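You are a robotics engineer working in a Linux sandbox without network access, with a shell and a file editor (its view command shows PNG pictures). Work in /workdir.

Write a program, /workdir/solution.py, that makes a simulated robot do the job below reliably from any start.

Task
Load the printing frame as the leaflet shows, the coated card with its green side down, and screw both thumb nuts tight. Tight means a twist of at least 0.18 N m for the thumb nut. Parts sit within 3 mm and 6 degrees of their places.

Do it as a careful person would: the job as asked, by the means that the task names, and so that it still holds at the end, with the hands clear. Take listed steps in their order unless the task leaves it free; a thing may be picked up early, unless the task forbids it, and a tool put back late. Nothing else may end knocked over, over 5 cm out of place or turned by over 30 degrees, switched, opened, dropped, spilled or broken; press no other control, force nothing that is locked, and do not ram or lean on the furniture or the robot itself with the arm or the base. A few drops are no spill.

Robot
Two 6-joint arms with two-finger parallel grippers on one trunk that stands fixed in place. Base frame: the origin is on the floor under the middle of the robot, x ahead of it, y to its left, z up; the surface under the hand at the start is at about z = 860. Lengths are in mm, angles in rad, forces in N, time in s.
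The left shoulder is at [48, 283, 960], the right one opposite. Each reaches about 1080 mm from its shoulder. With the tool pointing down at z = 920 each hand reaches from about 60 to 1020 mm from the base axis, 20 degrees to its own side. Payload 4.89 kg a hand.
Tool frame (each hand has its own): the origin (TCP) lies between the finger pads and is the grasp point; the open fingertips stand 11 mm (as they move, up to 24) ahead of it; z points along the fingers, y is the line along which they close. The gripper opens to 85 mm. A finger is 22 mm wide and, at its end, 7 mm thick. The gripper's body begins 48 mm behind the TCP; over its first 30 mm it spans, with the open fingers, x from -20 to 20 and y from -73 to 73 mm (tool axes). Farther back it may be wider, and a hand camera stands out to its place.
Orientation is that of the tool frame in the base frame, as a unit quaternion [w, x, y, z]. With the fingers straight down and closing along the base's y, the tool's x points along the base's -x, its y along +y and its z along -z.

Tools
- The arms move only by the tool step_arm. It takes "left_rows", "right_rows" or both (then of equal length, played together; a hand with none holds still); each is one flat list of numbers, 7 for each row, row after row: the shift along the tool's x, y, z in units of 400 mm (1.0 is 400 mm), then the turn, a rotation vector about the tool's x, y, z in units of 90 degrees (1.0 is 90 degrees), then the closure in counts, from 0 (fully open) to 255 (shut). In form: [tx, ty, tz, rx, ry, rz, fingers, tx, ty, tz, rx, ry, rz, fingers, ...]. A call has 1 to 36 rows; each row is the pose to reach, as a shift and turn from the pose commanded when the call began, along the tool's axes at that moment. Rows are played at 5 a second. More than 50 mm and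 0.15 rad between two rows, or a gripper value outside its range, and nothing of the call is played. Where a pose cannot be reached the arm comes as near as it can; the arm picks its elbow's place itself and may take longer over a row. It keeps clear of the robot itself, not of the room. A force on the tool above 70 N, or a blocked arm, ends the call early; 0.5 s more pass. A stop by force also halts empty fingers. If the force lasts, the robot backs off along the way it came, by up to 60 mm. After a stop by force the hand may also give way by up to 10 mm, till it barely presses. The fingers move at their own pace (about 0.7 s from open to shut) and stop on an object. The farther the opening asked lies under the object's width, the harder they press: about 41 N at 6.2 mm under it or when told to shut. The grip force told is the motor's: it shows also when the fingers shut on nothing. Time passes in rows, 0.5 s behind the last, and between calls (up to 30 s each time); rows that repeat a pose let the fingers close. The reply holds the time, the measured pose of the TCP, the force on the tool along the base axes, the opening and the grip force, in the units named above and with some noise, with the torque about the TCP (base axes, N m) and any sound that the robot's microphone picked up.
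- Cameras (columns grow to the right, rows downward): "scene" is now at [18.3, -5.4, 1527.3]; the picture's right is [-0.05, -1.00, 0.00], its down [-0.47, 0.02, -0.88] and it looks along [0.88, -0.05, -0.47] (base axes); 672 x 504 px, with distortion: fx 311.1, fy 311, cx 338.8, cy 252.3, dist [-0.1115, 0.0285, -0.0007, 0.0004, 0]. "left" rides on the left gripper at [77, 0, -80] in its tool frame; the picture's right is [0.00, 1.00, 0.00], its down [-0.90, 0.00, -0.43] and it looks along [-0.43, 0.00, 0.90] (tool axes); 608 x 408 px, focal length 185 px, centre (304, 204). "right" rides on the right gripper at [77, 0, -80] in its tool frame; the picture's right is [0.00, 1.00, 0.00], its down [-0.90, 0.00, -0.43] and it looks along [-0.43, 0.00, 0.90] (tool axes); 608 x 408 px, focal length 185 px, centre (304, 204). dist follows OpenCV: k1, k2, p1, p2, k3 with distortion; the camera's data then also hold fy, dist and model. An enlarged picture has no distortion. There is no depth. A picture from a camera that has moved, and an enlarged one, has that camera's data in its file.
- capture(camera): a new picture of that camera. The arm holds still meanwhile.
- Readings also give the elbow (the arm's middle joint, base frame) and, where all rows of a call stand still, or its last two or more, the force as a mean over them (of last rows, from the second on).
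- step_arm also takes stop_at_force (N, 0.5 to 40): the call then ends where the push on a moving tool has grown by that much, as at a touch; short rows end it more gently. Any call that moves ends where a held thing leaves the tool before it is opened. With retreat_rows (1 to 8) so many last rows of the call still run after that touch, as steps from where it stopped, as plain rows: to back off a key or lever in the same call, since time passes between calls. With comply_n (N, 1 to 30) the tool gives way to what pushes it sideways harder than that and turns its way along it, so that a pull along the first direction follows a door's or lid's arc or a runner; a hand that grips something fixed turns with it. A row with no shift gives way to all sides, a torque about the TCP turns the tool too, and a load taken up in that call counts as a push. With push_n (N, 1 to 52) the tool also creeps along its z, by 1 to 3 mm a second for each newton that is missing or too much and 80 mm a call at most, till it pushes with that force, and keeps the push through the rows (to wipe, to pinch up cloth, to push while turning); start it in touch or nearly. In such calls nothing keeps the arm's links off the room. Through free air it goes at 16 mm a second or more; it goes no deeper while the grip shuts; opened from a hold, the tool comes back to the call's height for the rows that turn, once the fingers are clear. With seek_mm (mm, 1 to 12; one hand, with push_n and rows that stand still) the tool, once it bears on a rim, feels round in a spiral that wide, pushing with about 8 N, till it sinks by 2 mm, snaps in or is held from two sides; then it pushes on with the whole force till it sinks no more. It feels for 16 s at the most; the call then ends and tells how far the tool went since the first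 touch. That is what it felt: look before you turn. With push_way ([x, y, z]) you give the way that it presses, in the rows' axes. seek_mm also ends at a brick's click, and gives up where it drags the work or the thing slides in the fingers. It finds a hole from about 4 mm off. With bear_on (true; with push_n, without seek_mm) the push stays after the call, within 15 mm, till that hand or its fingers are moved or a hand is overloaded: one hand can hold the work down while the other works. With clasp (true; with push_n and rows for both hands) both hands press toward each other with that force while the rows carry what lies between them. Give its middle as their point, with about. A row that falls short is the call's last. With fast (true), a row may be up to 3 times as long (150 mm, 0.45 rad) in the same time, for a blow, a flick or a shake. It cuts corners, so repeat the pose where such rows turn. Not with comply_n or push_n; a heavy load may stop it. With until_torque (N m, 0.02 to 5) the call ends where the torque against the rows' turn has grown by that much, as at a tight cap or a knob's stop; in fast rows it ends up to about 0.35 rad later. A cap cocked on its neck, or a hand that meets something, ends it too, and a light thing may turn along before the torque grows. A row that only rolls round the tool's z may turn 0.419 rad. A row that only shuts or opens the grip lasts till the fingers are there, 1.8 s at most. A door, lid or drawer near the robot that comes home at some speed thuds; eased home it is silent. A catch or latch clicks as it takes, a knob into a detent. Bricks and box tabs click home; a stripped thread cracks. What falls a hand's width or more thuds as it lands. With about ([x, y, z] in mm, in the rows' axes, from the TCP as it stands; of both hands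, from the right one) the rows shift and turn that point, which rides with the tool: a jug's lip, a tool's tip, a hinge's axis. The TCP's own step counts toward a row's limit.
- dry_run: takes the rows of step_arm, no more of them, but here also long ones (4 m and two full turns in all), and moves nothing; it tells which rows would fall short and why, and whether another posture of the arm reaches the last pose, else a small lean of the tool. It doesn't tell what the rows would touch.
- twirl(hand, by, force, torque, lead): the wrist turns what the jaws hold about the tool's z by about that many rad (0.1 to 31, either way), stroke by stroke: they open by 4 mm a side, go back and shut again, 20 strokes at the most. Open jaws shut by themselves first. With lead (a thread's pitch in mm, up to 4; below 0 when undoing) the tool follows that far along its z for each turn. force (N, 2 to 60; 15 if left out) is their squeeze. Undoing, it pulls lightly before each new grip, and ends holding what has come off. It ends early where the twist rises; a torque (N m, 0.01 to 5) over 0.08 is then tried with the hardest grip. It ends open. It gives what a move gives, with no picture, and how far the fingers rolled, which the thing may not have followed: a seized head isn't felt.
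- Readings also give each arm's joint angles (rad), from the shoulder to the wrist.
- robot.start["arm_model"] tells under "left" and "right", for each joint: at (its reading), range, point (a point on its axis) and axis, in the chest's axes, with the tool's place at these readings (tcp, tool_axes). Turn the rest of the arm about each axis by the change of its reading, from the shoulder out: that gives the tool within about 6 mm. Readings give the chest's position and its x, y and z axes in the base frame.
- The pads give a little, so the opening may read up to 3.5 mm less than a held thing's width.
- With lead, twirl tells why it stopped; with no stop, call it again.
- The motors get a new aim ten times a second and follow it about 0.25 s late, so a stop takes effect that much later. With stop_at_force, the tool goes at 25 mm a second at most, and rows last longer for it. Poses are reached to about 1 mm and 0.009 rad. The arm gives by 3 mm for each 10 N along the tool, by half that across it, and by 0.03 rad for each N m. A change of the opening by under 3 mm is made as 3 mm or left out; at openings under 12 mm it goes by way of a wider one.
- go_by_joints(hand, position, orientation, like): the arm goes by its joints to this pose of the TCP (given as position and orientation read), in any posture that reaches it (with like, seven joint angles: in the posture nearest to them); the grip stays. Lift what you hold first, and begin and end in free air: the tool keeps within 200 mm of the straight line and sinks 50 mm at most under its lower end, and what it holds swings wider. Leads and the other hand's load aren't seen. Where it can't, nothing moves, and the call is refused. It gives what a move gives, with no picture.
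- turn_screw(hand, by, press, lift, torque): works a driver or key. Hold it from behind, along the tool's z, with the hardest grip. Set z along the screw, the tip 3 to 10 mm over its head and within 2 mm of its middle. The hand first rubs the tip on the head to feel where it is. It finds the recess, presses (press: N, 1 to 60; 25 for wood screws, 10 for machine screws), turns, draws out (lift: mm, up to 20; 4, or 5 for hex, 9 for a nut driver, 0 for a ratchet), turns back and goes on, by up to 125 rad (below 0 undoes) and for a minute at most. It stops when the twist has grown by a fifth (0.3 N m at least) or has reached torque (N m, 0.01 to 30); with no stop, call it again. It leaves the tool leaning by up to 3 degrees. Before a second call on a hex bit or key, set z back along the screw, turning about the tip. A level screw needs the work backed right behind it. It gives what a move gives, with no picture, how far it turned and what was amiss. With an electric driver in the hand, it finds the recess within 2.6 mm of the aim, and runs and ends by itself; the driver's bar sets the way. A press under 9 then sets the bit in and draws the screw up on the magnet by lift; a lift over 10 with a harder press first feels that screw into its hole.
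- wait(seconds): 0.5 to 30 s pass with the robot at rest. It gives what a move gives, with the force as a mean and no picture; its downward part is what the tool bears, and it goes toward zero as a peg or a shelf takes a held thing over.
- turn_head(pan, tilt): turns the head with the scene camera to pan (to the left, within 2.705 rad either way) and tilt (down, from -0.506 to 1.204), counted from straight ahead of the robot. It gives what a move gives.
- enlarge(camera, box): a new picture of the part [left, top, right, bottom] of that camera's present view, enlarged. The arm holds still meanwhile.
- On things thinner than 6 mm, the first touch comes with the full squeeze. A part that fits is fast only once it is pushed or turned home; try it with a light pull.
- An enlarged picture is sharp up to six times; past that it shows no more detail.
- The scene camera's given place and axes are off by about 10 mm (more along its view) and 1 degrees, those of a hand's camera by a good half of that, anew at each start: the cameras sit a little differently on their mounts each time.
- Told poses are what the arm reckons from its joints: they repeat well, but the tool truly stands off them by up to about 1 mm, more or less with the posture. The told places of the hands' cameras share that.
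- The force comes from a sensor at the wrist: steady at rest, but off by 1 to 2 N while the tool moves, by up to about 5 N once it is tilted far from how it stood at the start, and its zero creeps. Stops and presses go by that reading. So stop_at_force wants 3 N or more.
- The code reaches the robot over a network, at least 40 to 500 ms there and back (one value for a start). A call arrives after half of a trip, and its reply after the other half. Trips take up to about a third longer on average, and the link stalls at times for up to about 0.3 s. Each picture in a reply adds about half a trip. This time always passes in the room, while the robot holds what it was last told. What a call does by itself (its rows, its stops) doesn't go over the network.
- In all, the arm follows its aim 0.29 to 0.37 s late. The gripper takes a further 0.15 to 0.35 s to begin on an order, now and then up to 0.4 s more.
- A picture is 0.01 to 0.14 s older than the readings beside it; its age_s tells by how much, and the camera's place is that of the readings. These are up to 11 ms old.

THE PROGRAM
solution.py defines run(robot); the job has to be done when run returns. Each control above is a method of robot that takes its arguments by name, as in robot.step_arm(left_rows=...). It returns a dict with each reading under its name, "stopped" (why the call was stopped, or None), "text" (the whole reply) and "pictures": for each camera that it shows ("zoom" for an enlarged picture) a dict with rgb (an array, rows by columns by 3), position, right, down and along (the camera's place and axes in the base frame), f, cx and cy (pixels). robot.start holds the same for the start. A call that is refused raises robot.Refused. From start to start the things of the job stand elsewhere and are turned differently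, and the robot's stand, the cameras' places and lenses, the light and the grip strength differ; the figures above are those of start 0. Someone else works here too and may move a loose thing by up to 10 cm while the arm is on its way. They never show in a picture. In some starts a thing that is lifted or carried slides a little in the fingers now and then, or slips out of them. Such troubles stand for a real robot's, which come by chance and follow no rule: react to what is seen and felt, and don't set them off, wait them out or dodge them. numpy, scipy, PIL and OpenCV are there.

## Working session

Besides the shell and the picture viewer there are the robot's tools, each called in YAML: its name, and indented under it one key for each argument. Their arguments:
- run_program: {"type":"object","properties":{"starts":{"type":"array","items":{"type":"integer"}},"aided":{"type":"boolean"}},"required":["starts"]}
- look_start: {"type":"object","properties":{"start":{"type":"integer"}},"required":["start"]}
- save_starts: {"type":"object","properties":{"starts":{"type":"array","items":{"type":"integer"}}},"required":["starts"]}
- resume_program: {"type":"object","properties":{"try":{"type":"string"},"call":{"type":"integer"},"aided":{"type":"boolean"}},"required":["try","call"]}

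Start 0 reads:
time: 0.0
left_position: [549.3, 242.6, 1185.3]
left_orientation: [0.0, 0.0, 1.0, 0.0]
left_wrist_force: [0.0, 0.0, 0.0]
left_moment: [0.0, 0.0, 0.0]
left_width: 85.3
left_grasp_force: 0.0
left_joint angles: [0.087, 0.031, 0.0, 1.429, 1.463, 1.571, 0.087]
left_elbow: [73.0, 411.9, 1384.9]
right_position: [554.7, -288.7, 1166.2]
right_orientation: [-0.001, -0.001, 1.0, 0.0]
right_wrist_force: [0.0, 0.0, 0.0]
right_moment: [0.0, 0.0, 0.0]
right_width: 85.3
right_grasp_force: 0.0
right_joint angles: [-0.005, 0.007, 0.0, 1.504, 1.51, 1.571, -0.007]
right_elbow: [63.0, -413.0, 1385.0]
chest position: [0.1, -0.2, 960.0]
chest axes: [[1.0, 0.0004, 0.0], [-0.0004, 1.0, 0.0], [0.0, 0.0, 1.0]]
head pan, tilt: [-0.052, 0.494]
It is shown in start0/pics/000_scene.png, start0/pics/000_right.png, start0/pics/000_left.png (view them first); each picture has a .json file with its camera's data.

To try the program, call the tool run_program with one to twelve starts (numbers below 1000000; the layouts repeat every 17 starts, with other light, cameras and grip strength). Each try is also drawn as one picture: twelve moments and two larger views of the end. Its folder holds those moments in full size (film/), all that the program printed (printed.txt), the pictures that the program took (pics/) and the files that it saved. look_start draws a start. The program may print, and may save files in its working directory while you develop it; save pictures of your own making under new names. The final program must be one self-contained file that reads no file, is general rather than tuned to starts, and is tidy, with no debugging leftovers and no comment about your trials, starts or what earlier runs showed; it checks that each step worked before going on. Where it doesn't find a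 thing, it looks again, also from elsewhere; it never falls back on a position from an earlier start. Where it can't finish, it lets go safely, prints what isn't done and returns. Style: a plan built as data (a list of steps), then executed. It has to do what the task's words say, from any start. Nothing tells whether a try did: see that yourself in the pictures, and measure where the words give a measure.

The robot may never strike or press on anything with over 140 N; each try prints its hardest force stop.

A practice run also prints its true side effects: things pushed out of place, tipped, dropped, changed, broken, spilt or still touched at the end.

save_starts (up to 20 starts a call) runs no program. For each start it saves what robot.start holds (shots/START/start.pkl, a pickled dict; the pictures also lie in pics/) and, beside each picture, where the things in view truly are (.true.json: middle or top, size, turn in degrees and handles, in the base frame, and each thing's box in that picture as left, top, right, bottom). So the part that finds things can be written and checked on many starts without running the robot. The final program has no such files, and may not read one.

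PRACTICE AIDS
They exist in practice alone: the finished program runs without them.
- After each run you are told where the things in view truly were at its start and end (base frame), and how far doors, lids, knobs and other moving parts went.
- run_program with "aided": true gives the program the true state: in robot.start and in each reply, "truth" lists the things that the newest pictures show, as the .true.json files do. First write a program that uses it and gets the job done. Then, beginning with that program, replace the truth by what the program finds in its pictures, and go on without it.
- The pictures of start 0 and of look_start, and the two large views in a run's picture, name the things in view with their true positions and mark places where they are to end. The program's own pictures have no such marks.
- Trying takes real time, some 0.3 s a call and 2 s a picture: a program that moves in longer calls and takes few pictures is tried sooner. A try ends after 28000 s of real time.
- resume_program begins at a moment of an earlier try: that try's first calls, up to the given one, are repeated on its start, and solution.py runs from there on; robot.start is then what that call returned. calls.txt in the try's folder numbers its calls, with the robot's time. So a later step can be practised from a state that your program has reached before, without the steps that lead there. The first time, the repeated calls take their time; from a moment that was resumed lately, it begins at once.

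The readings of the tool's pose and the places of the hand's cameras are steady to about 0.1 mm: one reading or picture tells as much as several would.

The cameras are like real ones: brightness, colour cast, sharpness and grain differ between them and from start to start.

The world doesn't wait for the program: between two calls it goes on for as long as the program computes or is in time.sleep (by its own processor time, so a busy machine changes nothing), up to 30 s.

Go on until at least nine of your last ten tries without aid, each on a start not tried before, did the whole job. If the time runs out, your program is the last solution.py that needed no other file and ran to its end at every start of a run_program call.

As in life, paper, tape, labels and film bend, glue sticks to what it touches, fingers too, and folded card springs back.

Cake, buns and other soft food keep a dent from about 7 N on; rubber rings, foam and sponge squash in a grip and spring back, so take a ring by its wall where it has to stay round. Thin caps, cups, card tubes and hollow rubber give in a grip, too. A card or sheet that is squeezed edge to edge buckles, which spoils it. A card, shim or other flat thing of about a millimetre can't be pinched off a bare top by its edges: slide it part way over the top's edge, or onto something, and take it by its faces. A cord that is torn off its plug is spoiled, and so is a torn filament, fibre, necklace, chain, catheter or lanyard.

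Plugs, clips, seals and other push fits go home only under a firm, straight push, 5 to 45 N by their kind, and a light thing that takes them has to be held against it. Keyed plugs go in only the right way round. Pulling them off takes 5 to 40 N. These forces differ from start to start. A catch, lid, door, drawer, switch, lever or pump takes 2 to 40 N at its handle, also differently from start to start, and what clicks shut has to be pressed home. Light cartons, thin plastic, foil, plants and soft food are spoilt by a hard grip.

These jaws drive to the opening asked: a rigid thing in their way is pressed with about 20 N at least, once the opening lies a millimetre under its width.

```bash
cd /workdir; ls -laR . | head -50; cat start0/pics/*.json
```

```text
.:
total 16
drwxr-xr-x  4 agent agent 4096 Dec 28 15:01 .
drwxr-xr-x 22 root  root  4096 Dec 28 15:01 ..
drwxr-xr-x  2 agent agent 4096 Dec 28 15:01 pics
drwxr-xr-x  3 agent agent 4096 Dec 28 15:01 start0

./pics:
total 8
drwxr-xr-x 2 agent agent 4096 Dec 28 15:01 .
drwxr-xr-x 4 agent agent 4096 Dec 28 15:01 ..

./start0:
total 12
drwxr-xr-x 3 agent agent 4096 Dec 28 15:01 .
drwxr-xr-x 4 agent agent 4096 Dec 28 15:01 ..
drwxr-xr-x 2 agent agent 4096 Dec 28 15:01 pics

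./start0/pics:
total 1220
drwxr-xr-x 2 agent agent   4096 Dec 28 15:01 .
drwxr-xr-x 3 agent agent   4096 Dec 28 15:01 ..
-rw-r--r-- 1 agent agent    188 Jan  1  1970 000_left.json
-rw-r--r-- 1 agent agent 391420 Jan  1  1970 000_left.png
-rw-r--r-- 1 agent agent    195 Jan  1  1970 000_right.json
-rw-r--r-- 1 agent agent 336277 Jan  1  1970 000_right.png
-rw-r--r-- 1 agent agent    274 Jan  1  1970 000_scene.json
-rw-r--r-- 1 agent agent 495101 Jan  1  1970 000_scene.png
{"position": [472.3, 242.4, 1265.1], "right": [-0.0002, 1.0, 0.0032], "down": [0.9029, -0.0012, 0.43], "along": [0.43, 0.003, -0.9029], "f": 184.7, "cx": 304.0, "cy": 204.0, "age_s": 0.04}{"position": [477.5, -289.7, 1246.5], "right": [-0.0009, 1.0, 0.0032], "down": [0.9037, -0.0006, 0.4281], "along": [0.4281, 0.0032, -0.9037], "f": 184.7, "cx": 304.0, "cy": 204.0, "age_s": 0.051}{"position": [18.3, -5.4, 1527.3], "right": [-0.0513, -0.9987, 0.0], "down": [-0.4729, 0.0243, -0.8808], "along": [0.8796, -0.0452, -0.4735], "f": 311.1, "cx": 338.8, "cy": 252.3, "fy": 311.0, "dist": [-0.1115, 0.0285, -0.0007, 0.0004, 0], "model": "radial", "age_s": 0.043}
```

View /workdir/start0/pics/000_scene.png

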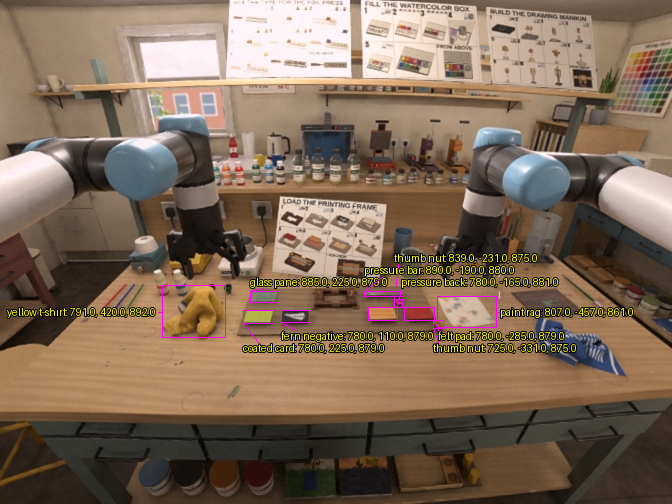

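View /workdir/start0/pics/000_right.png

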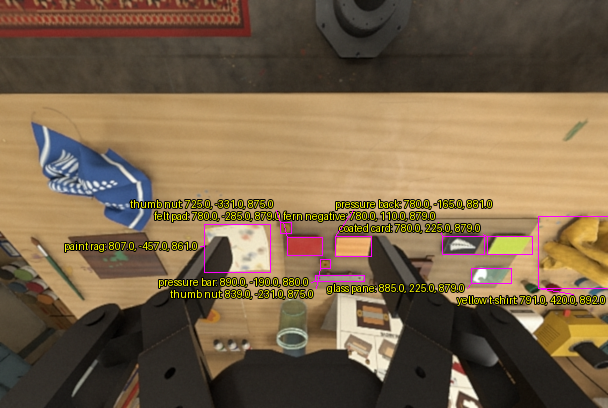

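View /workdir/start0/pics/000_left.png

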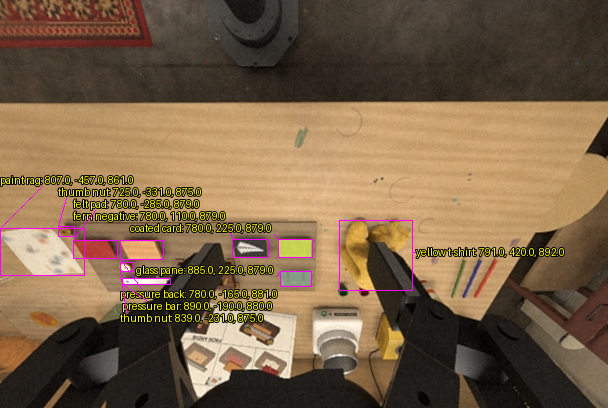

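save_starts:
  starts: [0,1,2,3,4,5,6,7,8,9,10,11,12,13,14,15,16]

```text
shots/0: start.pkl, pics/000_scene.true.json, pics/000_right.true.json, pics/000_left.true.json
shots/1: start.pkl, pics/000_scene.true.json, pics/000_right.true.json, pics/000_left.true.json
shots/2: start.pkl, pics/000_scene.true.json, pics/000_right.true.json, pics/000_left.true.json
shots/3: start.pkl, pics/000_scene.true.json, pics/000_right.true.json, pics/000_left.true.json
shots/4: start.pkl, pics/000_scene.true.json, pics/000_right.true.json, pics/000_left.true.json
shots/5: start.pkl, pics/000_scene.true.json, pics/000_right.true.json, pics/000_left.true.json
shots/6: start.pkl, pics/000_scene.true.json, pics/000_right.true.json, pics/000_left.true.json
shots/7: start.pkl, pics/000_scene.true.json, pics/000_right.true.json, pics/000_left.true.json
shots/8: start.pkl, pics/000_scene.true.json, pics/000_right.true.json, pics/000_left.true.json
shots/9: start.pkl, pics/000_scene.true.json, pics/000_right.true.json, pics/000_left.true.json
shots/10: start.pkl, pics/000_scene.true.json, pics/000_right.true.json, pics/000_left.true.json
shots/11: start.pkl, pics/000_scene.true.json, pics/000_right.true.json, pics/000_left.true.json
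shots/12: start.pkl, pics/000_scene.true.json, pics/000_right.true.json, pics/000_left.true.json
shots/13: start.pkl, pics/000_scene.true.json, pics/000_right.true.json, pics/000_left.true.json
shots/14: start.pkl, pics/000_scene.true.json, pics/000_right.true.json, pics/000_left.true.json
shots/15: start.pkl, pics/000_scene.true.json, pics/000_right.true.json, pics/000_left.true.json
shots/16: start.pkl, pics/000_scene.true.json, pics/000_right.true.json, pics/000_left.true.json
```

```bash
cd /workdir; nproc; free -g; python3 -V; python3 -c "import cv2,scipy,numpy;print(cv2.__version__,scipy.__version__,numpy.__version__)"; pip list 2>/dev/null | head -50
```

```text
2
               total        used        free      shared  buff/cache   available
Mem:               3           0           3           0           0           3
Swap:              0           0           0
Python 3.13.15
4.12.0 1.16.1 2.3.5
```

```bash
cd /workdir; cat shots/0/pics/000_scene.true.json; echo; python3 -c "
import pickle,pprint
d=pickle.load(open('shots/0/start.pkl','rb'))
for k,v in d.items():
    if k=='pictures':
        for c,p in v.items(): print(c,{a:(b if a!='rgb' else b.shape) for a,b in p.items()})
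    else: print(k,':',v)
"
```

```text
{"time_s": 0.0, "things": [{"name": "glass pane", "centre": [885.0, 225.0, 879.0], "size": [84.0, 56.0, 3.0], "yaw": -90.0, "tilt": 0, "foot_top_z": [878.0, 881.0], "box": [250, 291, 277, 302]}, {"name": "fern negative", "centre": [780.0, 110.0, 879.0], "size": [84.0, 56.0, 2.0], "yaw": -90.0, "tilt": 0, "foot_top_z": [878.0, 880.0], "box": [281, 310, 309, 322]}, {"name": "coated card", "centre": [780.0, 225.0, 879.0], "size": [84.0, 56.0, 3.0], "yaw": -90.0, "tilt": 0, "foot_top_z": [878.0, 881.0], "box": [243, 310, 273, 323]}, {"name": "felt pad", "centre": [780.0, -285.0, 879.0], "size": [84.0, 56.0, 3.0], "yaw": -90.0, "tilt": 0, "foot_top_z": [878.0, 881.0], "box": [404, 307, 434, 320]}, {"name": "pressure back", "centre": [780.0, -165.0, 881.0], "size": [84.0, 56.0, 6.0], "yaw": -90.0, "tilt": 0, "foot_top_z": [878.0, 884.0], "box": [368, 307, 397, 320]}, {"name": "pressure bar", "centre": [890.0, -190.0, 880.0], "size": [134.0, 20.0, 4.0], "yaw": -90.0, "tilt": 0, "foot_top_z": [878.0, 882.0], "box": [364, 291, 403, 296]}, {"name": "thumb nut", "centre": [839.0, -231.0, 875.0], "size": [26.0, 26.0, 15.0], "yaw": -97.0, "tilt": 0, "foot_top_z": [868.0, 883.0], "box": [394, 299, 402, 307]}, {"name": "thumb nut", "centre": [725.0, -331.0, 875.0], "size": [26.0, 26.0, 15.0], "yaw": 2.0, "tilt": 0, "foot_top_z": [868.0, 883.0], "box": [433, 320, 443, 328]}, {"name": "yellow t-shirt", "centre": [791.0, 420.0, 892.0], "corners": [[705.0, 377.0, 868.0], [865.0, 364.0, 868.0], [868.0, 467.0, 869.0], [739.0, 519.0, 869.0]], "top_z": 971.0, "own_corners": [[736.0, 382.0, 861.0], [775.0, 404.0, 861.0], [872.0, 372.0, 865.0], [753.0, 511.0, 861.0]], "lies_open": 0.23, "neck": [868.0, 467.0, 869.0], "box": [162, 285, 225, 337]}, {"name":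 "paint rag", "centre": [807.0, -457.0, 861.0], "corners": [[731.0, -387.0, 863.0], [740.0, -535.0, 862.0], [887.0, -529.0, 861.0], [878.0, -382.0, 863.0]], "top_z": 863.0, "own_corners": [[887.0, -529.0, 861.0], [878.0, -382.0, 863.0], [731.0, -387.0, 863.0], [740.0, -535.0, 862.0]], "lies_open": 1.0, "box": [437, 296, 496, 327]}]}
stopped : None
text : time: 0.0
left_position: [549.3, 242.6, 1185.3]
left_orientation: [0.0, 0.0, 1.0, 0.0]
left_wrist_force: [0.0, 0.0, 0.0]
left_moment: [0.0, 0.0, 0.0]
left_width: 85.3
left_grasp_force: 0.0
left_joint angles: [0.087, 0.031, 0.0, 1.429, 1.463, 1.571, 0.087]
left_elbow: [73.0, 411.9, 1384.9]
right_position: [554.7, -288.7, 1166.2]
right_orientation: [-0.001, -0.001, 1.0, 0.0]
right_wrist_force: [0.0, 0.0, 0.0]
right_moment: [0.0, 0.0, 0.0]
right_width: 85.3
right_grasp_force: 0.0
right_joint angles: [-0.005, 0.007, 0.0, 1.504, 1.51, 1.571, -0.007]
right_elbow: [63.0, -413.0, 1385.0]
chest position: [0.1, -0.2, 960.0]
chest axes: [[1.0, 0.0004, 0.0], [-0.0004, 1.0, 0.0], [0.0, 0.0, 1.0]]
head pan, tilt: [-0.052, 0.494]
time : 0.0
left_position : [549.3, 242.6, 1185.3]
left_orientation : [0.0, 0.0, 1.0, 0.0]
left_wrist_force : [0.0, 0.0, 0.0]
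left_moment : [0.0, 0.0, 0.0]
left_width : 85.3
left_grasp_force : 0.0
left_joint angles : [0.087, 0.031, 0.0, 1.429, 1.463, 1.571, 0.087]
left_elbow : [73.0, 411.9, 1384.9]
right_position : [554.7, -288.7, 1166.2]
right_orientation : [-0.001, -0.001, 1.0, 0.0]
right_wrist_force : [0.0, 0.0, 0.0]
right_moment : [0.0, 0.0, 0.0]
right_width : 85.3
right_grasp_force : 0.0
right_joint angles : [-0.005, 0.007, 0.0, 1.504, 1.51, 1.571, -0.007]
right_elbow : [63.0, -413.0, 1385.0]
chest position : [0.1, -0.2, 960.0]
chest axes : [[1.0, 0.0004, 0.0], [-0.0004, 1.0, 0.0], [0.0, 0.0, 1.0]]
head pan, tilt : [-0.052, 0.494]
scene {'position': array([  18.3,   -5.4, 1527.3]), 'right': array([-0.0513, -0.9987,  0.    ]), 'down': array([-0.4729,  0.0243, -0.8808]), 'along': array([ 0.8796, -0.0452, -0.4735]), 'f': 311.1, 'cx': 338.8, 'cy': 252.3, 'fy': 311.0, 'dist': array([-0.1115,  0.0285, -0.0007,  0.0004,  0.    ]), 'model': 'radial', 'age_s': 0.043, 'rgb': (504, 672, 3)}
right {'position': array([ 477.5, -289.7, 1246.5]), 'right': array([-9.0e-04,  1.0e+00,  3.2e-03]), 'down': array([ 9.037e-01, -6.000e-04,  4.281e-01]), 'along': array([ 0.4281,  0.0032, -0.9037]), 'f': 184.7, 'cx': 304.0, 'cy': 204.0, 'age_s': 0.051, 'rgb': (408, 608, 3)}
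left {'position': array([ 472.3,  242.4, 1265.1]), 'right': array([-2.0e-04,  1.0e+00,  3.2e-03]), 'down': array([ 0.9029, -0.0012,  0.43  ]), 'along': array([ 0.43  ,  0.003 , -0.9029]), 'f': 184.7, 'cx': 304.0, 'cy': 204.0, 'age_s': 0.04, 'rgb': (408, 608, 3)}
arm_model : {'left': {'at': [0.08727, 0.03159, 0.0, 1.42995, 1.46189, 1.5708, 0.08779], 'range': [[-2.96706, 2.96706], [-1.65806, 1.95477], [0.0, 0.0], [0.03491, 2.86234], [-1.15192, 4.76475], [-2.96706, 2.96706], [-3.05433, 3.05433]], 'point': [[60.0, 420.0, 0.0], [48.0, 282.5, 0.0], [48.0, 282.5, 0.0], [72.7, 411.9, 424.8], [460.9, 377.9, 467.5], [449.9, 251.4, 467.5], [549.5, 242.6, 367.6]], 'axis': [[0.0, 0.0, -1.0], [0.0872, 0.9962, 0.0], [0.0, 0.0, 0.0], [0.0872, 0.9962, 0.0], [-0.0872, -0.9962, 0.0], [0.9962, -0.0872, 0.0004], [-0.0004, 0.0001, 1.0]], 'slides': [False, False, False, False, False, False, False], 'tcp': [549.6, 242.6, 225.5], 'tool_axes': [[-1.0, -0.0005, -0.0004], [-0.0005, 1.0, -0.0001], [0.0004, -0.0001, -1.0]]}, 'right': {'at': [-0.00559, 0.00733, 0.0, 1.5036, 1.50919, 1.5708, -0.00646], 'range': [[-2.96706, 2.96706], [-1.65806, 1.95477], [0.0, 0.0], [0.03491, 2.86234], [-1.15192, 4.76475], [-2.96706, 2.96706], [-3.05433, 3.05433]], 'point': [[60.0, -420.0, 0.0], [60.8, -282.0, 0.0], [60.8, -282.0, 0.0], [63.2, -413.0, 425.0], [454.5, -415.2, 448.4], [455.2, -288.2, 448.4], [555.0, -288.7, 348.2]], 'axis': [[0.0, 0.0, 1.0], [0.0055, 1.0, 0.0], [0.0, 0.0, 0.0], [0.0055, 1.0, 0.0], [-0.0055, -1.0, 0.0], [-1.0, 0.0055, 0.0017], [-0.0017, 0.0, -1.0]], 'slides': [False, False, False, False, False, False, False], 'tcp': [554.7, -288.7, 206.2], 'tool_axes': [[-1.0, -0.0009, 0.0017], [-0.0009, 1.0, 0.0], [-0.0017, 0.0, -1.0]]}}
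```

```bash
cd /workdir; cat > solution.py <<'E'
import numpy as np
from PIL import Image
def run(robot):
    r=robot.enlarge(camera="scene",box=[265,190,400,290])
    print(r.keys()); print(r['text'])
    print({k:v for k,v in r['pictures']['zoom'].items() if k!='rgb'}, r['pictures']['zoom']['rgb'].shape)
    for b in ([272,195,335,243],[330,198,393,246],[270,228,333,276],[325,230,388,278],[300,255,375,312],[235,280,320,335],[355,280,450,335]):
        r=robot.enlarge(camera="scene",box=b)
E
```

```text
(no output)
```

run_program:
  starts: [0]
  aided: true

```text
start 0: the program ran to its end; ended at 1 s after 8 calls; force stops 0; side effects: none; picture: runs/002_start0/film.png
truly, at the start (base frame, mm): glass pane middle [885.0, 225.0, 879.0], turned -90.0 degrees; fern negative middle [780.0, 110.0, 879.0], turned -90.0 degrees; coated card middle [780.0, 225.0, 879.0], turned -90.0 degrees; felt pad middle [780.0, -285.0, 879.0], turned -90.0 degrees; pressure back middle [780.0, -165.0, 881.0], turned -90.0 degrees; pressure bar middle [890.0, -190.0, 880.0], turned -90.0 degrees; thumb nut middle [839.0, -231.0, 875.0], turned -97.0 degrees; thumb nut middle [725.0, -331.0, 875.0], turned 2.0 degrees; yellow t-shirt middle [791.0, 420.0, 892.0], its own corners (two of the hem, then the upper outer ends) [[736.0, 382.0, 861.0], [775.0, 404.0, 861.0], [872.0, 372.0, 865.0], [753.0, 511.0, 861.0]], the middle of its top edge [868.0, 467.0, 869.0], 23% lying open; paint rag middle [807.0, -457.0, 861.0], its own corners [[887.0, -529.0, 861.0], [878.0, -382.0, 863.0], [731.0, -387.0, 863.0], [740.0, -535.0, 862.0]], 100% lying open
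truly, at the end (base frame, mm): glass pane middle [885.0, 225.0, 879.0], turned -90.0 degrees; fern negative middle [780.0, 110.0, 879.0], turned -90.0 degrees; coated card middle [780.0, 225.0, 879.0], turned -90.0 degrees; felt pad middle [780.0, -285.0, 879.0], turned -90.0 degrees; pressure back middle [780.0, -165.0, 881.0], turned -90.0 degrees; pressure bar middle [890.0, -190.0, 880.0], turned -90.0 degrees; thumb nut middle [839.0, -231.0, 875.0], turned -97.0 degrees; thumb nut middle [725.0, -331.0, 875.0], turned 2.0 degrees; yellow t-shirt middle [791.0, 420.0, 892.0], its own corners (two of the hem, then the upper outer ends) [[736.0, 382.0, 861.0], [775.0, 404.0, 861.0], [872.0, 372.0, 865.0], [753.0, 511.0, 861.0]], the middle of its top edge [868.0, 467.0, 869.0], 23% lying open; paint rag middle [807.0, -457.0, 861.0], its own corners [[887.0, -529.0, 861.0], [878.0, -382.0, 863.0], [731.0, -387.0, 863.0], [740.0, -535.0, 862.0]], 100% lying open
dict_keys(['stopped', 'text', '4.93 times; it has an f, cx and cy of its own', 'truth', 'pictures'])
4.93 times; it has an f, cx and cy of its own
{'position': array([  18.3,   -5.3, 1527.3]), 'right': array([-0.0516, -0.9987,  0.    ]), 'down': array([-0.4728,  0.0244, -0.8808]), 'along': array([ 0.8796, -0.0455, -0.4735]), 'f': 1533.5, 'cx': 367.6, 'cy': 314.3, 'age_s': 0.036} (506, 672, 3)
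```

```bash
cd /workdir; ls -R runs; cat runs/002_start0/calls.txt
```

```text
runs:
002_start0

runs/002_start0:
calls.txt
film
film.png
pics
printed.txt
solution.py

runs/002_start0/film:
00_0s.png
01_0s.png
02_0s.png
03_0s.png
04_0s.png
05_0s.png
06_1s.png
07_1s.png
08_1s.png
09_1s.png
10_1s.png
11_1s.png

runs/002_start0/pics:
000_left.json
000_left.png
000_right.json
000_right.png
000_scene.json
000_scene.png
001_zoom.json
001_zoom.png
002_zoom.json
002_zoom.png
003_zoom.json
003_zoom.png
004_zoom.json
004_zoom.png
005_zoom.json
005_zoom.png
006_zoom.json
006_zoom.png
007_zoom.json
007_zoom.png
008_zoom.json
008_zoom.png
1 0.1 s enlarge
2 0.3 s enlarge
3 0.4 s enlarge
4 0.5 s enlarge
5 0.6 s enlarge
6 0.7 s enlarge
7 0.9 s enlarge
8 1.0 s enlarge
```

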